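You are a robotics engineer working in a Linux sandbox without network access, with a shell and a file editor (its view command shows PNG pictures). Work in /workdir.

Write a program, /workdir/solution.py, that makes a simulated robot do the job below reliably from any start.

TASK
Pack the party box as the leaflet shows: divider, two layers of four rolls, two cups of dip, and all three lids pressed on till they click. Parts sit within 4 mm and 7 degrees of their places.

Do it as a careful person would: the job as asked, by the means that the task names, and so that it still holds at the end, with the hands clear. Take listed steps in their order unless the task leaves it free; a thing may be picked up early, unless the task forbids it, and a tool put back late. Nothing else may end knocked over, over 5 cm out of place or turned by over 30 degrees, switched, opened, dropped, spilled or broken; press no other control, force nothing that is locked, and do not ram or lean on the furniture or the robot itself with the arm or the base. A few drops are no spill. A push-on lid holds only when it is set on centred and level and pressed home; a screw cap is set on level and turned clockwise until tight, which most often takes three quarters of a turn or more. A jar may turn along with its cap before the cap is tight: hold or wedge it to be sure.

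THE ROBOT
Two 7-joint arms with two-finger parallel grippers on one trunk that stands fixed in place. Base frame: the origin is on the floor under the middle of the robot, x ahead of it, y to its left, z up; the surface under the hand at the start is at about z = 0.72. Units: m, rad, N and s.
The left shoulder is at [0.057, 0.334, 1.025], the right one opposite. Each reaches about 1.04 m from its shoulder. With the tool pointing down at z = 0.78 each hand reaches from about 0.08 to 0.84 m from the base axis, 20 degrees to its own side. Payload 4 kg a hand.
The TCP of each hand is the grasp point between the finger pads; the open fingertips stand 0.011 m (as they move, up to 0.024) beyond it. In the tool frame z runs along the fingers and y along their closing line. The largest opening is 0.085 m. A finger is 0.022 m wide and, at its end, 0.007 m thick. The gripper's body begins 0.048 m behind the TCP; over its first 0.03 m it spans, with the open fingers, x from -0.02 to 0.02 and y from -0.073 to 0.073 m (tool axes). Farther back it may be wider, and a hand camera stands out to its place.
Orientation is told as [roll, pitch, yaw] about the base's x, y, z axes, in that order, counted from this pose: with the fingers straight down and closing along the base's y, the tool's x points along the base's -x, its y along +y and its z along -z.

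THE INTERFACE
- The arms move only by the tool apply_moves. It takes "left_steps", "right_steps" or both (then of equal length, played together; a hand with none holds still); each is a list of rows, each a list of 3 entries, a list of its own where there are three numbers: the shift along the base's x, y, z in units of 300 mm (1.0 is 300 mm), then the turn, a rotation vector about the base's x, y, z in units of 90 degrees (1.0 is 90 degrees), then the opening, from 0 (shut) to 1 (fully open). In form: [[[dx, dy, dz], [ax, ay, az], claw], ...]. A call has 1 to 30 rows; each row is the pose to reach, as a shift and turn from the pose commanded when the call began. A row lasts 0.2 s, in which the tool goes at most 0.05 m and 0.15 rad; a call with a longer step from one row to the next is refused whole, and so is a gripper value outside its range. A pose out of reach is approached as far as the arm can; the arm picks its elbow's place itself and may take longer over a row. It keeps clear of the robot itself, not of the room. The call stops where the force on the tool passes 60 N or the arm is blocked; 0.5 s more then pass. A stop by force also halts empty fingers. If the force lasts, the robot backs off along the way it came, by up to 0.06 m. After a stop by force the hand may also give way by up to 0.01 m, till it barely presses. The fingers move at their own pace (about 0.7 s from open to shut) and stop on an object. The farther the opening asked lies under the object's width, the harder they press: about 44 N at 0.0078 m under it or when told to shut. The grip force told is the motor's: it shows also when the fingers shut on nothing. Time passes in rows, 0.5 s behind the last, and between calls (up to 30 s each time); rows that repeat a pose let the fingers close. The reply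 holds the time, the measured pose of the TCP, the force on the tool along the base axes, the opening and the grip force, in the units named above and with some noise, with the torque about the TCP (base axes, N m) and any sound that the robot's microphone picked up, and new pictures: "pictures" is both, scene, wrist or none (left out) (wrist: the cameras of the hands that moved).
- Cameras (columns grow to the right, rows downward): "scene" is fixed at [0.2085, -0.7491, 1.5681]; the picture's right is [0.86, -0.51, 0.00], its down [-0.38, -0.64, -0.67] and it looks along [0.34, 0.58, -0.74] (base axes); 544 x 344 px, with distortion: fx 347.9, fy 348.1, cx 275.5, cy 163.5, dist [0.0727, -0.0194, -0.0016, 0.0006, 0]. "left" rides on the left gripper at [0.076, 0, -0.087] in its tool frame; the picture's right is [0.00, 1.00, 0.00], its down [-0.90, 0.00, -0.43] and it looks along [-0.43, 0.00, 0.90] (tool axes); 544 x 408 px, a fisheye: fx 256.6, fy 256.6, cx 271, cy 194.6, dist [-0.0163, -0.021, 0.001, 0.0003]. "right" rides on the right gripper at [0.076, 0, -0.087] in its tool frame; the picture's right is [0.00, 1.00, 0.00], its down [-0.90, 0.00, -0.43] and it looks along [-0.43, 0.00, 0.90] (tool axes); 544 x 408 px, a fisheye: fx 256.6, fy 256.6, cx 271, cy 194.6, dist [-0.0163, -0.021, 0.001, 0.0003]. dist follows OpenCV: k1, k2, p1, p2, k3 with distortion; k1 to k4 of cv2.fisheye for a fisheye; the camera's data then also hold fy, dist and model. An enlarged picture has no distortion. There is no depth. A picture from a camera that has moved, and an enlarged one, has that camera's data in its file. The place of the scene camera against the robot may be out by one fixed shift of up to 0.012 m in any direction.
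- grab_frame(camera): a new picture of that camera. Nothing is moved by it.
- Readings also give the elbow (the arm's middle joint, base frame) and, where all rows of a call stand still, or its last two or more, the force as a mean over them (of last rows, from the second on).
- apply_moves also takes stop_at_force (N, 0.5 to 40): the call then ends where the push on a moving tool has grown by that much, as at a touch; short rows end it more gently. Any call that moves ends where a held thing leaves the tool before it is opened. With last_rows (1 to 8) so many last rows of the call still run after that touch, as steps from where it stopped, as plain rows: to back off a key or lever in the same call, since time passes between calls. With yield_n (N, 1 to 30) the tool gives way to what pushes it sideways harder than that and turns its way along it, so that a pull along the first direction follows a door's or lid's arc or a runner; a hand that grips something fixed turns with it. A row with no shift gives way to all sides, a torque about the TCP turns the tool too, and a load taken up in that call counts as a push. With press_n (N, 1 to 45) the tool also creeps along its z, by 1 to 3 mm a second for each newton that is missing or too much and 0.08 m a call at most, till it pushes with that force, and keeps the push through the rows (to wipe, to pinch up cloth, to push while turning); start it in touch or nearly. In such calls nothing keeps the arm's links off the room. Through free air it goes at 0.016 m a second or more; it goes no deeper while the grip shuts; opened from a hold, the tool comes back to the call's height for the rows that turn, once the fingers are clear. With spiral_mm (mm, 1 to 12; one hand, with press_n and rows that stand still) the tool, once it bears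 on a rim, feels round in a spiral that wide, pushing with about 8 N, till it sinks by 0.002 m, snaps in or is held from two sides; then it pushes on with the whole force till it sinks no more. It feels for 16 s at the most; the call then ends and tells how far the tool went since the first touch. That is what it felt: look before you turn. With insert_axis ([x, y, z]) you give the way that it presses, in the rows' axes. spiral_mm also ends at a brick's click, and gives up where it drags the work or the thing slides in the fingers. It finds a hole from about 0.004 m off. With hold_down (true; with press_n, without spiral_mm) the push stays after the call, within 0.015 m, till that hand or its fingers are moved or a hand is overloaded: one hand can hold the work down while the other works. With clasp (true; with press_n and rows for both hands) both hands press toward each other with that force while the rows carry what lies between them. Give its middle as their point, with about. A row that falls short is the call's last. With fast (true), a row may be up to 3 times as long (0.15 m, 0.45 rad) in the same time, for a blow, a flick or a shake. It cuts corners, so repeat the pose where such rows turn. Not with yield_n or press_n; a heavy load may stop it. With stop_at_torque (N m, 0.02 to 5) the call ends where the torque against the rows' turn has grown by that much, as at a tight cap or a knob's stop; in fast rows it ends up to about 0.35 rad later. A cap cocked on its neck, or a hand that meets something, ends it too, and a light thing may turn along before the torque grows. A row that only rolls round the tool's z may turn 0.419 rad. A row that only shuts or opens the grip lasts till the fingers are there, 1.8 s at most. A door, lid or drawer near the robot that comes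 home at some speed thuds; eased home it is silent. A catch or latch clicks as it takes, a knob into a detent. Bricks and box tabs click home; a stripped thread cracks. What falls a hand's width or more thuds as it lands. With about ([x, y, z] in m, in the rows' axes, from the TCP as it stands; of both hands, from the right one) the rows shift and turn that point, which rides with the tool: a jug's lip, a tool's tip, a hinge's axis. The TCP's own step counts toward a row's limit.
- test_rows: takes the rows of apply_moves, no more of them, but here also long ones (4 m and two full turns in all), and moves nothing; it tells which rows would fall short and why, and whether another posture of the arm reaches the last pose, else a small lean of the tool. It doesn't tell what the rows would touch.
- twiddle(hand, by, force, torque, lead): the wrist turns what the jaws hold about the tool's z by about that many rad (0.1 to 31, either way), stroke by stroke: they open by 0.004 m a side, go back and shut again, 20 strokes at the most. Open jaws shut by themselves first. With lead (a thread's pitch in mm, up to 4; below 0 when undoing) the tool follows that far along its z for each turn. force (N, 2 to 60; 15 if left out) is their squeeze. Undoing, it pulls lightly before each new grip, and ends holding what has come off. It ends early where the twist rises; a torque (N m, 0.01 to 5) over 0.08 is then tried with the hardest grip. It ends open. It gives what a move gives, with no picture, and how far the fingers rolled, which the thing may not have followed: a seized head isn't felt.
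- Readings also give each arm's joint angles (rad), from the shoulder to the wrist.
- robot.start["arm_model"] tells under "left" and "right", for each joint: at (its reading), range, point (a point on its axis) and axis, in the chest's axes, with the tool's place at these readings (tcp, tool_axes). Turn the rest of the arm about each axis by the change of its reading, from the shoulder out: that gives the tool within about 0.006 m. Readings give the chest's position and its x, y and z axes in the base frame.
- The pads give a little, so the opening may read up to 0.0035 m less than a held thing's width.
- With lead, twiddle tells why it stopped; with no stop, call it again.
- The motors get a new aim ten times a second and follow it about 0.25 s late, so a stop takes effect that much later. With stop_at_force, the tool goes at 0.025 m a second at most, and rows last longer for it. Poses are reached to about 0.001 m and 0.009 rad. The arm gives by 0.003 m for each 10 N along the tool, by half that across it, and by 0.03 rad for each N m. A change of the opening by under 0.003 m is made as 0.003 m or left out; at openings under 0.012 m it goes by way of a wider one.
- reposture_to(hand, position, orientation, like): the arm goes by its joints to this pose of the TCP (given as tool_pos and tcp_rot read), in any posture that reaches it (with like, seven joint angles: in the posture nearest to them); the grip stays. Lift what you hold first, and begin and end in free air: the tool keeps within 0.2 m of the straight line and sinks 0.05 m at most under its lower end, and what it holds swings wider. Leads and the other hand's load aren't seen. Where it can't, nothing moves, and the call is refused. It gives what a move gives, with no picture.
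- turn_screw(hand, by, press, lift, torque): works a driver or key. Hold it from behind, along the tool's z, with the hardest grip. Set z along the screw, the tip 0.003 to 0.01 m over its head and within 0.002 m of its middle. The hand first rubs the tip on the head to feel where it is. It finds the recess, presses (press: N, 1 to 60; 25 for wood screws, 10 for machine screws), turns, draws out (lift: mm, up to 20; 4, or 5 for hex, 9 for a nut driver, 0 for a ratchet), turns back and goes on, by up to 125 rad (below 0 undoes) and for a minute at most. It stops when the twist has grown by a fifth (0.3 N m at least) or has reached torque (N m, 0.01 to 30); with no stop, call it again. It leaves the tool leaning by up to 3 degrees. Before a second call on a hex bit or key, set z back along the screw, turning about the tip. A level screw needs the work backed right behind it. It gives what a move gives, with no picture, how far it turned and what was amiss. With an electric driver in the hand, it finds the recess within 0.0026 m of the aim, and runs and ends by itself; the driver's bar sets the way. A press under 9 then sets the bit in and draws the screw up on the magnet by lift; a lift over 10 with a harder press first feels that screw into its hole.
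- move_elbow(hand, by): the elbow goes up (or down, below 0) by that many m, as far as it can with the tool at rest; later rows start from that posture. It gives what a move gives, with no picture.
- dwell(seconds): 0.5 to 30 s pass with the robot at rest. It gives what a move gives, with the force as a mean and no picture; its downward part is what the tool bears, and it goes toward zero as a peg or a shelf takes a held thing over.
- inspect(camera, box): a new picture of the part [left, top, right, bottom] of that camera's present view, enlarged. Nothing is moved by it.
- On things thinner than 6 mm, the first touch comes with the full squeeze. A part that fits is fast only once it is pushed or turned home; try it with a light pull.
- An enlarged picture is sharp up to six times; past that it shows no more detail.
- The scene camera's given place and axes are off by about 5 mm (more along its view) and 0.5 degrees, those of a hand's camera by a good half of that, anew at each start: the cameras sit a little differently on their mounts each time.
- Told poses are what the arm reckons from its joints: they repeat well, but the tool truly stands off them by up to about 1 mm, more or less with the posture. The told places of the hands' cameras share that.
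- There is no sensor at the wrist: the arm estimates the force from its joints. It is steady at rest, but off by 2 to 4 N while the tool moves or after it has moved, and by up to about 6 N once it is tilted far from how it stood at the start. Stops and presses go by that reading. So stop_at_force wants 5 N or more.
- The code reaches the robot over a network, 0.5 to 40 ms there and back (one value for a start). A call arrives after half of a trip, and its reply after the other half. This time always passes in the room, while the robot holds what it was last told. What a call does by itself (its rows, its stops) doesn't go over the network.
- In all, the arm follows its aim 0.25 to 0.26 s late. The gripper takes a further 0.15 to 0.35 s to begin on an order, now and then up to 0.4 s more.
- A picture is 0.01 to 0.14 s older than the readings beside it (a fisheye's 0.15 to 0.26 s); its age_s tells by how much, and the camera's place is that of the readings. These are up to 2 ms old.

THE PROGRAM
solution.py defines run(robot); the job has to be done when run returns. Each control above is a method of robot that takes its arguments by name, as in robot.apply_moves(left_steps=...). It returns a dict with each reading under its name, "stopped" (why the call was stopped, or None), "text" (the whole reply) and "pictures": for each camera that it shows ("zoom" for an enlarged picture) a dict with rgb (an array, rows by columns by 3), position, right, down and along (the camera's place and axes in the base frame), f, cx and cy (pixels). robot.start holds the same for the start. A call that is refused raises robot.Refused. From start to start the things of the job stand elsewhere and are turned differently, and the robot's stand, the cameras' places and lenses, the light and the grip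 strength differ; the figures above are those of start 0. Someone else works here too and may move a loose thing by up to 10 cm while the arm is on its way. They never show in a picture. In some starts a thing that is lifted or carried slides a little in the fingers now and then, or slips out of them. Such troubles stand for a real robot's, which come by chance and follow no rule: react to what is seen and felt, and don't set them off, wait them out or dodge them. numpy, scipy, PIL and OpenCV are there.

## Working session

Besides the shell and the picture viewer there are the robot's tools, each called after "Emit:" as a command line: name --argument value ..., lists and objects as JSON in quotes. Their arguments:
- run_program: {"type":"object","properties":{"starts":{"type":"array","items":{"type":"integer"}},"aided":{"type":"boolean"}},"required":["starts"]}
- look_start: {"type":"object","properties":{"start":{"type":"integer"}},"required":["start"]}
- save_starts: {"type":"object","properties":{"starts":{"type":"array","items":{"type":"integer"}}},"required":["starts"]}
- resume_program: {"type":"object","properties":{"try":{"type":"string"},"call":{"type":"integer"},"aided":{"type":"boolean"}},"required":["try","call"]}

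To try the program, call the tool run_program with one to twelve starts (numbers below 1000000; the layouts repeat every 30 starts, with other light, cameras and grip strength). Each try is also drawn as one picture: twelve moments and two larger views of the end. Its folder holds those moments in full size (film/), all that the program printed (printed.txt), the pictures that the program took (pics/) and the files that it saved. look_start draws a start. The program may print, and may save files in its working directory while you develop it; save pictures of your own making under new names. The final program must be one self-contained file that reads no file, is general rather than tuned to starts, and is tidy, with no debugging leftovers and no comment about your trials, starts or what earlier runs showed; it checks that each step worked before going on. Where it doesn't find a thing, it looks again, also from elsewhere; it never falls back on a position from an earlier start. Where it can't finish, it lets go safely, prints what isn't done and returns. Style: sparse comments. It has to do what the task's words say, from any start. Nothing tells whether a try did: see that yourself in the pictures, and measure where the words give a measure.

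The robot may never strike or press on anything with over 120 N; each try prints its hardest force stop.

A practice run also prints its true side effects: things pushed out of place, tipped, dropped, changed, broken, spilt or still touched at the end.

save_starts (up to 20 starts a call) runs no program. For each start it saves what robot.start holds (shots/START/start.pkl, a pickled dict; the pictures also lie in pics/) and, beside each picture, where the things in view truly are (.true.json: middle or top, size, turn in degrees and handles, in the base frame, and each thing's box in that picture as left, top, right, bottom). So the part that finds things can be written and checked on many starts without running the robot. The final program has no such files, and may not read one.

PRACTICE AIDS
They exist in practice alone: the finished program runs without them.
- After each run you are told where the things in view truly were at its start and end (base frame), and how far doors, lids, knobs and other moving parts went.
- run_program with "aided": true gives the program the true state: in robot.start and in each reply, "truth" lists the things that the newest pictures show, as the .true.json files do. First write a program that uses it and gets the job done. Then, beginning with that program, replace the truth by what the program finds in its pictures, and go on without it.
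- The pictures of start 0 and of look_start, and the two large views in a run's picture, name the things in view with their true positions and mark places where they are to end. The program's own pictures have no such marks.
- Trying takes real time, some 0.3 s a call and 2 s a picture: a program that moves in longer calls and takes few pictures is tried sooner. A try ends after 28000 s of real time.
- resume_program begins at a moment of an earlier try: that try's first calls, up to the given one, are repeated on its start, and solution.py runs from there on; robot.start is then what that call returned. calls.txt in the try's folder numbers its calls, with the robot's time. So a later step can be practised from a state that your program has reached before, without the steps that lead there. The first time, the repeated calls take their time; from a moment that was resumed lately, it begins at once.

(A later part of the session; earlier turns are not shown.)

```bash
cd /workdir; ls dev dev/src runs | head -80; wc -l dev/src/*; cat dev/src/1core.py
```

```text
dev:
build.sh
cal.py
cal2.py
dbg.py
exp_common.py
lib0.py
lib1.py
m.py
off.py
old
p.py
sheet.py
sheet_left0.png
sheet_left1.png
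sheet_left2.png
sheet_right0.png
sheet_right1.png
sheet_right2.png
sheet_scene0.png
sheet_scene1.png
sheet_scene2.png
src
t1.py
t2.py
x005.npy
x006.npy

dev/src:
1core.py
2fit.py
3shapes.py
4job.py

runs:
002_start1
004_start0
005_start0
006_start0
007_start0
007_start17
007_start2
008_start0
009_start0
010_start0
011_start0
012_start0
013_start0
014_start0
015_start0
016_start0
017_start0
018_start0
019_start3
020_start3
021_start0
  310 dev/src/1core.py
  153 dev/src/2fit.py
  135 dev/src/3shapes.py
  478 dev/src/4job.py
 1076 total
"""Packs the party box in the leaflet's order, measuring everything with the hand cameras."""
import cv2
import numpy as np
from scipy.fft import fft2, ifft2
from scipy.ndimage import gaussian_filter, gaussian_filter1d, map_coordinates, maximum_filter
from scipy.optimize import least_squares
from scipy.spatial.transform import Rotation as Rot

MM = 0.001
DEG = np.pi / 180
X, Y, Z = np.eye(3)

TABLE = 0.72
FLOOR = TABLE + 4 * MM
RIM = TABLE + 62 * MM

FULL = 85.3 * MM
WRIST = 0.309
REACH = 0.72
CAMERA = np.array([0.076, 0, -0.087])
DOWN = Rot.from_euler('y', np.pi)


class Trouble(Exception):
    """The job cannot go on."""


class Slip(Exception):
    """The part is no longer in the hand."""


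def unit(v):
    return v / np.linalg.norm(v, axis=-1, keepdims=True)


def heading(angle):
    return np.array([np.cos(angle), np.sin(angle), 0])


def wrap(angle, period=np.pi):
    return (angle + period / 2) % period - period / 2


def level(point, z):
    return np.array([point[0], point[1], z])


def apart(a, b):
    return np.hypot(a[0] - b[0], a[1] - b[1])


def tips(opening):
    """How far the fingertips stand beyond the TCP."""
    return np.sqrt(0.0575 ** 2 - (0.037 - (FULL - opening) / 2) ** 2) - 0.033


def turned(yaw, lean=(0, 0, 0)):
    return Rot.from_rotvec(lean) * Rot.from_rotvec(yaw * Z)


def handy(yaw):
    """This yaw or its opposite, whichever keeps the hand's camera off the robot's side."""
    return 160 * DEG + wrap(yaw - 160 * DEG)


class Pose:
    """Place of a thing: position, yaw, and a lean about the base's x and y."""

    def __init__(self, at, yaw=0.0, lean=(0.0, 0.0, 0.0), score=0.0):
        self.at, self.yaw, self.lean, self.score = np.array(at, float), yaw, np.array(lean, float), score
        self.rot = turned(yaw, lean)
        self.tilt = np.linalg.norm(lean)

    @classmethod
    def of(cls, at, rot):
        up = rot.apply(Z)
        axis = np.cross(Z, up)
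        lean = axis * np.arccos(np.clip(up[2], -1, 1)) / max(np.linalg.norm(axis), 1e-12)
        return cls(at, (Rot.from_rotvec(-lean) * rot).as_rotvec()[2], lean)

    def __call__(self, local):
        return self.at + self.rot.apply(local)

    def local(self, point):
        return self.rot.inv().apply(point - self.at)

    def moved(self, by):
        return Pose(self.at + by, self.yaw, self.lean)


class View:
    """A picture with its camera, corrected for the way the camera sits on its mount."""

    def __init__(self, picture, arm):
        self.picture = picture
        self.rgb = picture['rgb'].astype(np.float32)
        u, _, vt = np.linalg.svd(np.array([picture['right'], picture['down'], picture['along']]).T)
        self.told_axes = u @ vt
        self.focal = np.array([picture['f'], picture.get('fy', picture['f'])])
        self.centre = np.array([picture['cx'], picture['cy']]) - 0.5
        self.fisheye = picture.get('model') == 'fisheye'
        self.hand, self.opening = Pose.of(arm.pos, arm.rot), arm.width
        self.load = arm.load and (arm.carried(), arm.load.bulk)
        self.mount(arm.mount)

    def mount(self, error):
        self.eye = self.picture['position'] + self.told_axes @ error[:3]
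        self.axes = self.told_axes @ Rot.from_rotvec(error[3:]).as_matrix()

    def project(self, points):
        c = (points - self.eye) @ self.axes
        if not self.fisheye:
            return c[..., :2] / np.maximum(c[..., 2:], 1e-6) * self.focal + self.centre
        r = np.maximum(np.linalg.norm(c[..., :2], axis=-1, keepdims=True), 1e-9)
        t = np.arctan2(r, c[..., 2:])
        return c[..., :2] / r * t * np.polyval(np.r_[self.picture['dist'][::-1], 1], t * t) * self.focal + self.centre

    def pixel(self, points):
        return np.median(np.linalg.norm(points - self.eye, axis=-1)) / self.focal[0]

    def hides(self, frame, blocks, points):
        eye, ray = frame.local(self.eye), (points - self.eye) @ frame.rot.as_matrix() + 1e-9
        hidden = False
        for low, high in blocks:
            a, b = (low - eye) / ray, (high - eye) / ray
            enter, leave = np.minimum(a, b).max(-1), np.maximum(a, b).min(-1)
            hidden = hidden | (enter < leave) & (0 < leave) & (leave < 0.97)
        return hidden

    def sees(self, points):
        """Whether points lie in the picture and not behind the hand or its load."""
        uv = self.project(points)
        rows, cols = self.rgb.shape[:2]
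        ok = (uv > 3).all(-1) & (uv[..., 0] < cols - 4) & (uv[..., 1] < rows - 4)
        ok &= unit(points - self.eye) @ self.axes[:, 2] > np.cos(60 * DEG)
        w, t = self.opening / 2, -tips(self.opening)
        blocks = [((-0.038, -0.045, 0.06), (0.04, 0.045, 0.3)), ((-0.022, -0.075, t + 0.062), (0.022, 0.075, 0.08))]
        for s in (-1, 1):
            blocks += [((-0.0125, s * (w - 0.001), t - 0.001), (0.0125, s * (w + 0.015), t + 0.042)),
                       ((-0.02, s * min(w, 0.02), t + 0.038), (0.02, s * (w + 0.036), t + 0.07))]
        ok &= ~self.hides(self.hand, blocks, points)
        if self.load:
            pose, (x, y, depth) = self.load
            ok &= ~self.hides(pose, [((-x, -y, -depth), (x, y, 0))], points)
        return ok

    def sample(self, image, points):
        uv = self.project(points)
        return map_coordinates(image, [uv[..., 1], uv[..., 0]], order=1, mode='nearest')

    def colour(self, points):
        """The median shares of red, green and blue at these points."""
        rgb = np.stack([self.sample(self.rgb[..., i], points) for i in range(3)], -1)
        return np.median(rgb / (rgb.sum(-1, keepdims=True) + 15), 0)


PARKS = {side: (np.array([0.48, y, 1.28]), turned(np.pi, -40 * DEG * Y)) for side, y in (('left', 0.36), ('right', -0.5))}


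class Arm:
    def __init__(self, robot, side):
        self.robot, self.side, self.reply = robot, side, robot.start
        self.model = robot.start['arm_model'][side]
        self.chest = np.array(robot.start['chest position'])
        self.shoulder = self.chest + self.model['point'][1]
        self.mount = np.zeros(6)
        self.opening = FULL
        self.load = self.grasp = self.source = None

    def read(self, name):
        return np.array(self.reply[f'{self.side}_{name}'])

    pos = property(lambda self: self.read('tool_pos'))
    rot = property(lambda self: Rot.from_euler('xyz', self.read('tcp_rot')))
    width = property(lambda self: float(self.read('gripper_width')))
    squeeze = property(lambda self: float(self.read('gripper_force')))

    def tool_at(self, joints):
        p, r = np.array(self.model['tcp']), Rot.from_matrix(np.array(self.model['tool_axes']).T)
        for i in range(6, -1, -1):
            turn = Rot.from_rotvec(np.array(self.model['axis'][i]) * (joints[i] - self.model['at'][i]))
            p, r = self.model['point'][i] + turn.apply(p - self.model['point'][i]), turn * r
        return p + self.chest, r * DOWN.inv()

    def stretch(self, p, r):
        return np.linalg.norm(p + WRIST * r.apply(Z) - self.shoulder)

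    def pitch(self, targets):
        """The least turn about the closing line with which the hand reaches all these poses."""
        def excess(angle):
            return max(max(self.stretch(t.at, t.rot * Rot.from_rotvec(angle * Y)) for t in targets) - REACH, 0)
        return min(np.arange(-24, 25, 2) * DEG, key=lambda angle: 100 * excess(angle) + abs(angle))

    def posture(self, p, r):
        """Goes to a pose with the elbow up and the wrist in the middle of its range."""
        def miss(joints):
            a, b = self.tool_at(joints)
            return np.r_[a - p, 0.3 * (b * r.inv()).as_rotvec(), 0.002 * joints[2]]
        like = least_squares(miss, [0, 0.6, 0, 1.4, 0, 1.1, 0]).x
        self.reply = self.robot.reposture_to(hand=self.side, position=[float(a) for a in p],
                                             orientation=r.as_euler('xyz').tolist(), like=like.tolist())

    def play(self, rows, **options):
        """Plays (shift, turn) rows; tells why they were stopped, if they were."""
        claw = float(np.clip(self.opening / FULL, 0, 1))
        steps = [[(np.asarray(d) / 0.3).tolist(), (np.asarray(t) / (np.pi / 2)).tolist(), claw] for d, t in rows]
        self.reply = self.robot.apply_moves(**{self.side + '_steps': steps}, **options)
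        stopped = self.reply['stopped']
        if stopped and self.load and 'left the tool' in stopped:
            raise Slip
        return stopped

    def shift(self, by, turn=(0, 0, 0), step=0.035, hold=0, **options):
        by, turn = np.asarray(by, float), np.asarray(turn, float)
        count = int(max(1, np.ceil(np.linalg.norm(by) / step), np.ceil(np.linalg.norm(turn) / 0.14)))
        while count:
            part = min(count, 30 - hold)
            rows = [(by * (i + 1) / count, turn * (i + 1) / count) for i in range(part)]
            by, turn, count = by - rows[-1][0], turn - rows[-1][1], count - part
            stopped = self.play(rows + rows[-1:] * (0 if count else hold), **options)
            if stopped:
                return stopped
        return None

    def go(self, p, r=None, **options):
        if r is None:
            return self.shift(p - self.pos, **options)
        return self.shift(p - self.pos, (r * self.rot.inv()).as_rotvec(), **options)

    def travel(self, p, r, hold=0):
        """Moves in free air: up first, or down last."""
        height = max(self.pos[2], self.clear())
        route = [(level(self.pos, height), self.rot)] if height > self.pos[2] + 3 * MM else []
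        if p[2] < self.clear() - 3 * MM:
            route.append((level(p, self.clear()), r))
        for point, rot in route:
            self.free(point, rot)
        self.free(p, r, hold)

    def free(self, p, r, hold=0):
        stopped = self.go(p, r, hold=hold)
        if stopped:
            raise Trouble(f'the {self.side} arm was stopped: {stopped}')

    def clear(self):
        """The height of the TCP at which the hand and its load pass over everything."""
        below = self.pos[2] - self.carried().at[2] + self.load.height if self.load else 0
        return RIM + max(50 * MM, below + 14 * MM)

    def settle(self, p, r, within=0.5 * MM, pivot=(0, 0, 0)):
        """Homes in on a pose, judged at a pivot of the hand. Tiny steps are ignored by the arm unless it hops."""
        for _ in range(20):
            miss = p + r.apply(pivot) - self.pos - self.rot.apply(pivot)
            twist = (r * self.rot.inv()).as_rotvec()
            leaning = np.hypot(*twist[:2]) > 0.6 * DEG
            if np.hypot(*miss[:2]) < within and abs(miss[2]) < 0.7 * MM and abs(twist[2]) < within * 10 and not leaning:
                return
            step = miss * (1.0 if np.linalg.norm(miss) > MM else 0.4)
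            turn = twist * (0.7 * leaning, 0.7 * leaning, 0.7)
            back = 0.8 * DEG * Z * (abs(twist[2]) >= within * 10)
            self.play([(step + 2 * MM * Z, turn - back), (step, turn)])

    def wait(self, rows=1, **options):
        return self.play([(np.zeros(3), np.zeros(3))] * rows, **options)

    def grip(self, opening):
        self.opening = opening
        self.wait()

    def hold(self, pose):
        self.grasp = self.rot.inv().apply(pose.at - self.pos), self.rot.inv() * pose.rot

    def carried(self):
        return Pose.of(self.pos + self.rot.apply(self.grasp[0]), self.rot * self.grasp[1])

    def hand_for(self, goal):
        """The pose of the hand at which its load is at the goal."""
        r = goal.rot * self.grasp[1].inv()
        return goal.at - r.apply(self.grasp[0]), r

    def let_go(self, opening):
        self.load = None
        self.grip(opening)

    def park(self):
        self.travel(level(self.pos, max(self.pos[2], RIM + 0.15)), self.rot)
        self.travel(*PARKS[self.side])

    def look(self, point, height, yaw=np.pi, ahead=0.03, side=0.0, tilt=0.0):
        """A picture from above a point, leaning as far as the reach demands."""
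        axis = np.cross(Z, unit(level(self.shoulder - point, 0)))
        for lean in np.arange(0, 46, 3) * DEG:
            r = Rot.from_rotvec(axis * lean) * turned(yaw, -tilt * Y)
            p = point + (r * DOWN).apply(np.array([ahead, side, -height]) - CAMERA)
            p[2] = max(p[2], self.clear() - 10 * MM + 0.05 * lean)
            if self.stretch(p, r) < REACH:
                break
        self.travel(p, r, hold=4)
        return self.view()

    def view(self):
        return View(self.robot.grab_frame(camera=self.side)['pictures'][self.side], self)

    def zoom(self, wide, points):
        """An enlarged picture of these points, from the pose at which `wide` was taken."""
        uv = wide.project(points)
        middle, half = (uv.min(0) + uv.max(0)) / 2, max(np.ptp(uv, axis=0).max() / 2, 20)
        size = np.array(wide.rgb.shape[1::-1]) - 1
        box = np.r_[np.clip(middle - half, 0, size - 20), np.clip(middle + half, 20, size)]
        return View(self.robot.inspect(camera=self.side, box=[int(a) for a in box])['pictures']['zoom'], self)
```

```bash
cd /workdir; cat dev/src/2fit.py dev/src/3shapes.py
```

```text
# An outline has a row for each edge point: place, outward and lengthwise direction, and kind.
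# The kind is the width of a bright line, or one of these:
FADES, EITHER = 0.0, -1.0

def line(a, b, outward, width=0.0, step=3 * MM):
    a, b = np.array(a, float), np.array(b, float)
    t = np.linspace(0, 1, max(int(np.linalg.norm(b - a) / step) + 2, 5))[:, None]
    return np.c_[a + t * (b - a), np.tile(np.r_[outward, unit(b - a), width], (len(t), 1))]


def rectangle(length, breadth, z, width=0.0, corner=8 * MM):
    a, b = length / 2, breadth / 2
    sides = [line((corner - a, s * b, z), (a - corner, s * b, z), s * Y, width) for s in (-1, 1)]
    return np.vstack(sides + [line((s * a, corner - b, z), (s * a, b - corner, z), s * X, width) for s in (-1, 1)])


def circle(radius, z, width=0.0, count=72):
    out = np.array([heading(a) for a in np.arange(count) * 2 * np.pi / count])
    return np.c_[radius * out + z * Z, out, np.cross(Z, out), np.full(count, width)]


def block(size, eye):
    """The silhouette of a block, as seen from the eye."""
    half = np.array(size) / 2
    centre, edges = -half[2] * Z, []
    for i, along in enumerate(np.eye(3)):
        for signs in ((1, 1), (1, -1), (-1, 1), (-1, -1)):
            corner = np.insert(signs, i, 0)
            if (corner * (eye - centre) > half).sum() == 1:
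                middle, run = centre + corner * half, along * max(half[i] - 2 * MM, 0.2 * MM)
                outward = unit(np.cross(along, middle - eye))
                edges.append(line(middle - run, middle + run, outward * np.sign(outward @ (middle - centre))))
    return np.vstack(edges)


def trace(view, image, points, outward, along, widths, reach):
    """How far out each edge is found from where it is expected, and how strong it is."""
    pixel = view.pixel(points)
    d, reach = pixel / 3, max(reach, 1.2 * pixel)
    margin = max(widths.max(), 0) / 2 + 4 * pixel
    offsets = np.arange(-int((reach + margin) / d), int((reach + margin) / d) + 1) * d
    spread = np.linspace(-1.2 * MM, 1.2 * MM, 5)
    grid = (points[:, None, None] + outward[:, None, None] * offsets[:, None, None]
            + along[:, None, None] * spread[:, None])
    slope = gaussian_filter1d(view.sample(image, grid).mean(2), 2.0, axis=1, order=1) * 3
    near = slope[:, np.abs(offsets) <= reach]
    slope[(widths == EITHER) & (near.max(1) > -near.min(1))] *= -1
    n, k = np.arange(len(points))[:, None], np.arange(len(offsets))
    half = np.where(widths > 0, np.maximum(np.round(widths / 2 / d), 3), 0).astype(int)[:, None]
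    falls = np.maximum(-slope[n, np.clip(k + half, 0, k[-1])], 0)
    rises = np.maximum(slope[n, np.clip(k - half, 0, k[-1])], 0)
    strength = np.where(half > 0, np.sqrt(rises * falls), falls) * (np.abs(offsets) <= reach)
    best = strength.argmax(1)[:, None]

    def peak(curve, near):
        window = np.clip(near + np.arange(-2, 3), 1, k[-1] - 1)
        i = np.take_along_axis(window, curve[n, window].argmax(1)[:, None], 1)
        a, b, c = curve[n, i - 1], curve[n, i], curve[n, i + 1]
        return (offsets[i] + d * np.clip((a - c) / np.minimum(2 * (a - 2 * b + c), -1e-9), -1, 1))[:, 0]

    outer = peak(-slope, best + half)
    return np.where(widths > 0, (outer + peak(slope, best - half)) / 2, outer), strength[n, best][:, 0]


def fit(views, shape, pose, free='xya', reaches=(4, 2, 1.2, 0.8), mount=None):
    """Moves an outline onto the edges in the views; a given camera mount is refined in place with it.

    `free` names what may change, in the thing's own axes: x, y, z, a (yaw), r (roll), p (pitch).
    The pose's score is the share of its visible edges that were met.
    """
    index = [i for i, name in enumerate('xyzrpa') if name in free]
    images = [shape.tone(view.rgb) for view in views]

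    def posed(x):
        change = np.zeros(6)
        change[index] = x[:len(index)]
        shift, turn = turned(pose.yaw).apply(change.reshape(2, 3))
        if mount is not None:
            mount[:] = x[len(index):]
            for view in views:
                view.mount(mount)
        return Pose(pose.at + shift, pose.yaw + turn[2], pose.lean + level(turn, 0))

    for reach in reaches:
        found, expected = [], 0
        for view, image in zip(views, images):
            edges = shape.outline(pose.local(view.eye))
            edges = edges[view.sees(pose(edges[:, :3]))]
            expected += len(edges)
            if len(edges) < 8:
                continue
            points, outward, along = pose(edges[:, :3]), pose.rot.apply(edges[:, 3:6]), pose.rot.apply(edges[:, 6:9])
            offset, strength = trace(view, image, points, outward, along, edges[:, 9], reach * MM)
            points = points + outward * offset[:, None]
            uv = view.project(points)
            normal = (view.project(points + along * MM) - uv)[:, ::-1] * (1, -1)
            normal /= ((view.project(points + outward * MM) - uv) * normal).sum(1, keepdims=True) + 1e-9
            normal /= shape.slack + shape.blur * view.pixel(points) / MM
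            keep = strength > shape.contrast
            found.append((view, edges[keep, :3], uv[keep], normal[keep]))
        if sum(len(f[1]) for f in found) < 12:
            return pose.moved(0)

        def misses(x):
            trial = posed(x)
            gaps = [((view.project(trial(p)) - uv) * normal).sum(1) for view, p, uv, normal in found]
            return np.concatenate(gaps + [0.08 * (x - start) / MM])

        start = np.r_[np.zeros(len(index)), mount if mount is not None else []]
        result = least_squares(misses, start, loss='cauchy', f_scale=max(0.5, reach / 3), x_scale=MM, max_nfev=25)
        pose = posed(result.x)
    pose.score = (np.abs(result.fun[:-len(start)]) < 1).sum() / expected
    pose.misses = result.fun[:-len(start)]
    return pose


def search(view, shape, centre, radius, count):
    """Likely places of a shape that lies level near `centre`, by matching edge directions on a map of the view."""
    step = 1.5 * MM
    n = cv2.getOptimalDFTSize(int(2 * (radius + shape.size) / step))
    ticks = (np.arange(n) - n // 2) * step
    grid = centre + np.stack([*np.meshgrid(ticks, ticks, indexing='ij'), np.zeros((n, n))], -1)
    image = view.sample(shape.tone(view.rgb), grid).astype(np.float32)
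    gx, gy = np.gradient(cv2.GaussianBlur(image, None, 0.7))
    field = (gx + 1j * gy) ** 2 / (gx ** 2 + gy ** 2 + shape.faint ** 2) * view.sees(grid)
    spectrum = fft2((gaussian_filter(field.real, 1.0) + 1j * gaussian_filter(field.imag, 1.0)).astype(np.complex64))
    edges = shape.outline(10 * Z)
    edges = edges[np.abs(edges[:, 2]) < 2 * MM]
    yaws = np.arange(0, np.pi, 2.5 * DEG) if 'a' in shape.free else [0.0]
    maps = []
    for yaw in yaws:
        place, outward = ((edges[:, i] + 1j * edges[:, i + 1]) * np.exp(1j * yaw) for i in (0, 3))
        kernel = np.zeros((n, n), np.complex64)
        np.add.at(kernel, tuple(np.round(a / step).astype(int) for a in (place.real, place.imag)), outward ** 2)
        maps.append(ifft2(spectrum * np.conj(fft2(kernel))).real / len(edges))
    match, which = np.max(maps, 0), np.argmax(maps, 0)
    match[np.linalg.norm(grid - centre, axis=-1) > radius] = 0
    peaks = np.argwhere((match == maximum_filter(match, 9)) & (match > 0.12))
    peaks = sorted(map(tuple, peaks), key=lambda at: -match[at])[:count]
    return [Pose(grid[at], yaws[which[at]]) for at in peaks]


def detect(view, shape, centre, radius, count=10):
    """All such things near `centre`, the best fit first."""
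    found = [fit([view], shape, guess, shape.free, (4, 2, 1.2))
             for guess in search(view, shape, centre, radius, count)]
    kept = []
    for pose in sorted(found, key=lambda pose: -pose.score):
        if shape.is_at(view, pose) and all(apart(pose.at, other.at) > shape.spacing for other in kept):
            kept.append(pose)
    return kept


def paleness(rgb):
    return rgb[..., 1:].mean(-1)


def yellowness(rgb):
    return rgb[..., 1] - rgb[..., 2]


def blueness(rgb):
    return rgb[..., 2] - rgb[..., 0]


class Shape:
    """A kind of thing. Its origin is the middle of its top, and the fingers close along its y."""
    tone = staticmethod(paleness)
    contrast, faint, sure = 2.0, 4.0, 0.6
    slack, blur, spacing = 0.25, 0.4, 45 * MM
    free, loose = 'xya', 'xyzarp'

    @classmethod
    def is_at(cls, view, pose):
        points = pose(cls.outline(pose.local(view.eye))[:, :3])
        return pose.score > cls.sure and view.sees(points).mean() > 0.3 and cls.tinted(view, pose)

    @staticmethod
    def tinted(view, pose):
        return True


class Box(Shape):
    """Its x points to the rolls' end."""
    name, height, size = 'box', 58 * MM, 0.125
    spacing, slot, ribs = 0.11, -35 * MM, -14 * MM

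    @staticmethod
    def outline(eye):
        return rectangle(203.2 * MM, 123.2 * MM, 0, 2 * MM)

    @classmethod
    def ribbed(cls, view, pose):
        """How much the ribs of the divider's slot stand out where this pose would have them."""
        points = pose([(cls.slot + u * MM, s * v * MM, cls.ribs) for s in (-1, 1) for v in (55.5, 57, 58.5)
                       for u in (-7, -3, 0, 3, 7)])
        tones = view.sample(paleness(view.rgb), points).reshape(-1, 5)
        lines = np.minimum(tones[:, 1] - tones[:, 0], tones[:, 3] - tones[:, 4])
        return np.clip(lines, -15, 15) @ view.sees(points).reshape(-1, 5).all(1)


class Divider(Shape):
    name, height, size, bulk = 'divider', 54 * MM, 0.065, (0.059, 0.002, 0.054)
    tone, contrast, faint, blur, loose = staticmethod(yellowness), 2.5, 6.0, 1.0, 'xyar'
    depth, width, openings = 12 * MM, 3 * MM, (30, 10, 0)

    @staticmethod
    def outline(eye):
        return block((118 * MM, 3 * MM, 54 * MM), eye)


class Liner(Shape):
    name, height, size, bulk = 'liner', 26 * MM, 0.09, (0.057, 0.0635, 0.026)
    contrast, spacing = 0.8, 0.11
    depth, width, openings = 10 * MM, 3 * MM, (25, 10, 0)

    @staticmethod
    def outline(eye):
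        walls = [((-54, y, 0), (54, y, 0), Y) for y in (-62, 0, 62)]
        ribs = [((-42, y, -14), (42, y, -14), Y) for y in (-31, 31)]
        bars = [((x, s * 6, -14), (x, s * 54, -14), X) for x in (-47.5, 47.5) for s in (-1, 1)]
        return np.vstack([line(np.array(a) * MM, np.array(b) * MM, out, 3 * MM) for a, b, out in walls + ribs + bars])


class Roll(Shape):
    """Its origin is its middle."""
    name, height, size, bulk, radius = 'roll', 10 * MM, 0.05, (0.042, 0.011, 0.01), 9.7 * MM
    tone, contrast, faint, sure, loose = staticmethod(yellowness), 1.5, 5.0, 0.75, 'xyzap'
    slack, blur, spacing = 0.7, 0.6, 18 * MM
    depth, width, openings = 4.5 * MM, 19 * MM, (34, 26, 22, 18.7)

    @classmethod
    def outline(cls, eye):
        toward, edges = unit(eye * (0, 1, 1)), []
        near, across = min(cls.radius / np.hypot(eye[1], eye[2]), 1), np.cross(X, toward)
        for s in (-1, 1):
            out = near * toward + s * np.sqrt(1 - near ** 2) * across
            edges.append(line(out * cls.radius - 30 * MM * X, out * cls.radius + 30 * MM * X, out, step=4 * MM))
            ray = unit(eye - s * 33 * MM * X)
            end = unit(s * X - s * ray[0] * ray)
            for angle in np.linspace(-45, 45, 10) * DEG:
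                out = end * np.cos(angle) + across * np.sin(angle)
                edges.append(np.r_[s * 33 * MM * X + out * cls.radius, out, np.cross(ray, out), FADES][None])
        return np.vstack(edges)


class Cup(Shape):
    name, height, size, bulk, radius = 'cup', 36 * MM, 0.03, (0.023, 0.023, 0.036), 25.7 * MM
    free, loose = 'xy', 'xyzrp'
    depth, width, openings = 4 * MM, 50 * MM, (64, 54, 46)

    @classmethod
    def outline(cls, eye):
        return circle(cls.radius, 0)

    @staticmethod
    def tinted(view, pose):
        dip, rim = (view.colour(pose(circle(r * MM, z * MM)[:, :3]))[0] for r, z in ((12, -5), (24.7, 0)))
        return dip > 0.42 and dip > rim + 0.06


class CupLid(Shape):
    name, height, size, bulk, radius = 'cup lid', 9 * MM, 0.03, (0.026, 0.026, 0.009), 28.2 * MM
    contrast, free, loose = 0.7, 'xy', 'xyzrp'
    depth, width, openings = 4.5 * MM, 56 * MM, (64, 59, 53.5)

    @classmethod
    def outline(cls, eye):
        skirt = circle(cls.radius, -cls.height, EITHER)
        shown = ((eye - skirt[:, :3]) * skirt[:, 3:6]).sum(1) > 0
        return np.vstack([circle(cls.radius, 0, EITHER), skirt[shown]])

    @staticmethod
    def tinted(view, pose):
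        return np.ptp(view.colour(pose(circle(12 * MM, 0)[:, :3]))) < 0.12


class BoxLid(Shape):
    """Known by its handle."""
    name, height, size, bulk = 'box lid', 26 * MM, 0.03, (0.027, 0.006, 0.012)
    tone, contrast, faint, slack, sure, loose = staticmethod(blueness), 2.0, 6.0, 0.8, 0.5, 'xya'
    depth, width, openings = 8 * MM, 12 * MM, (36, 18, 0)

    @staticmethod
    def outline(eye):
        return block((54 * MM, 12 * MM, 12 * MM), eye)
```

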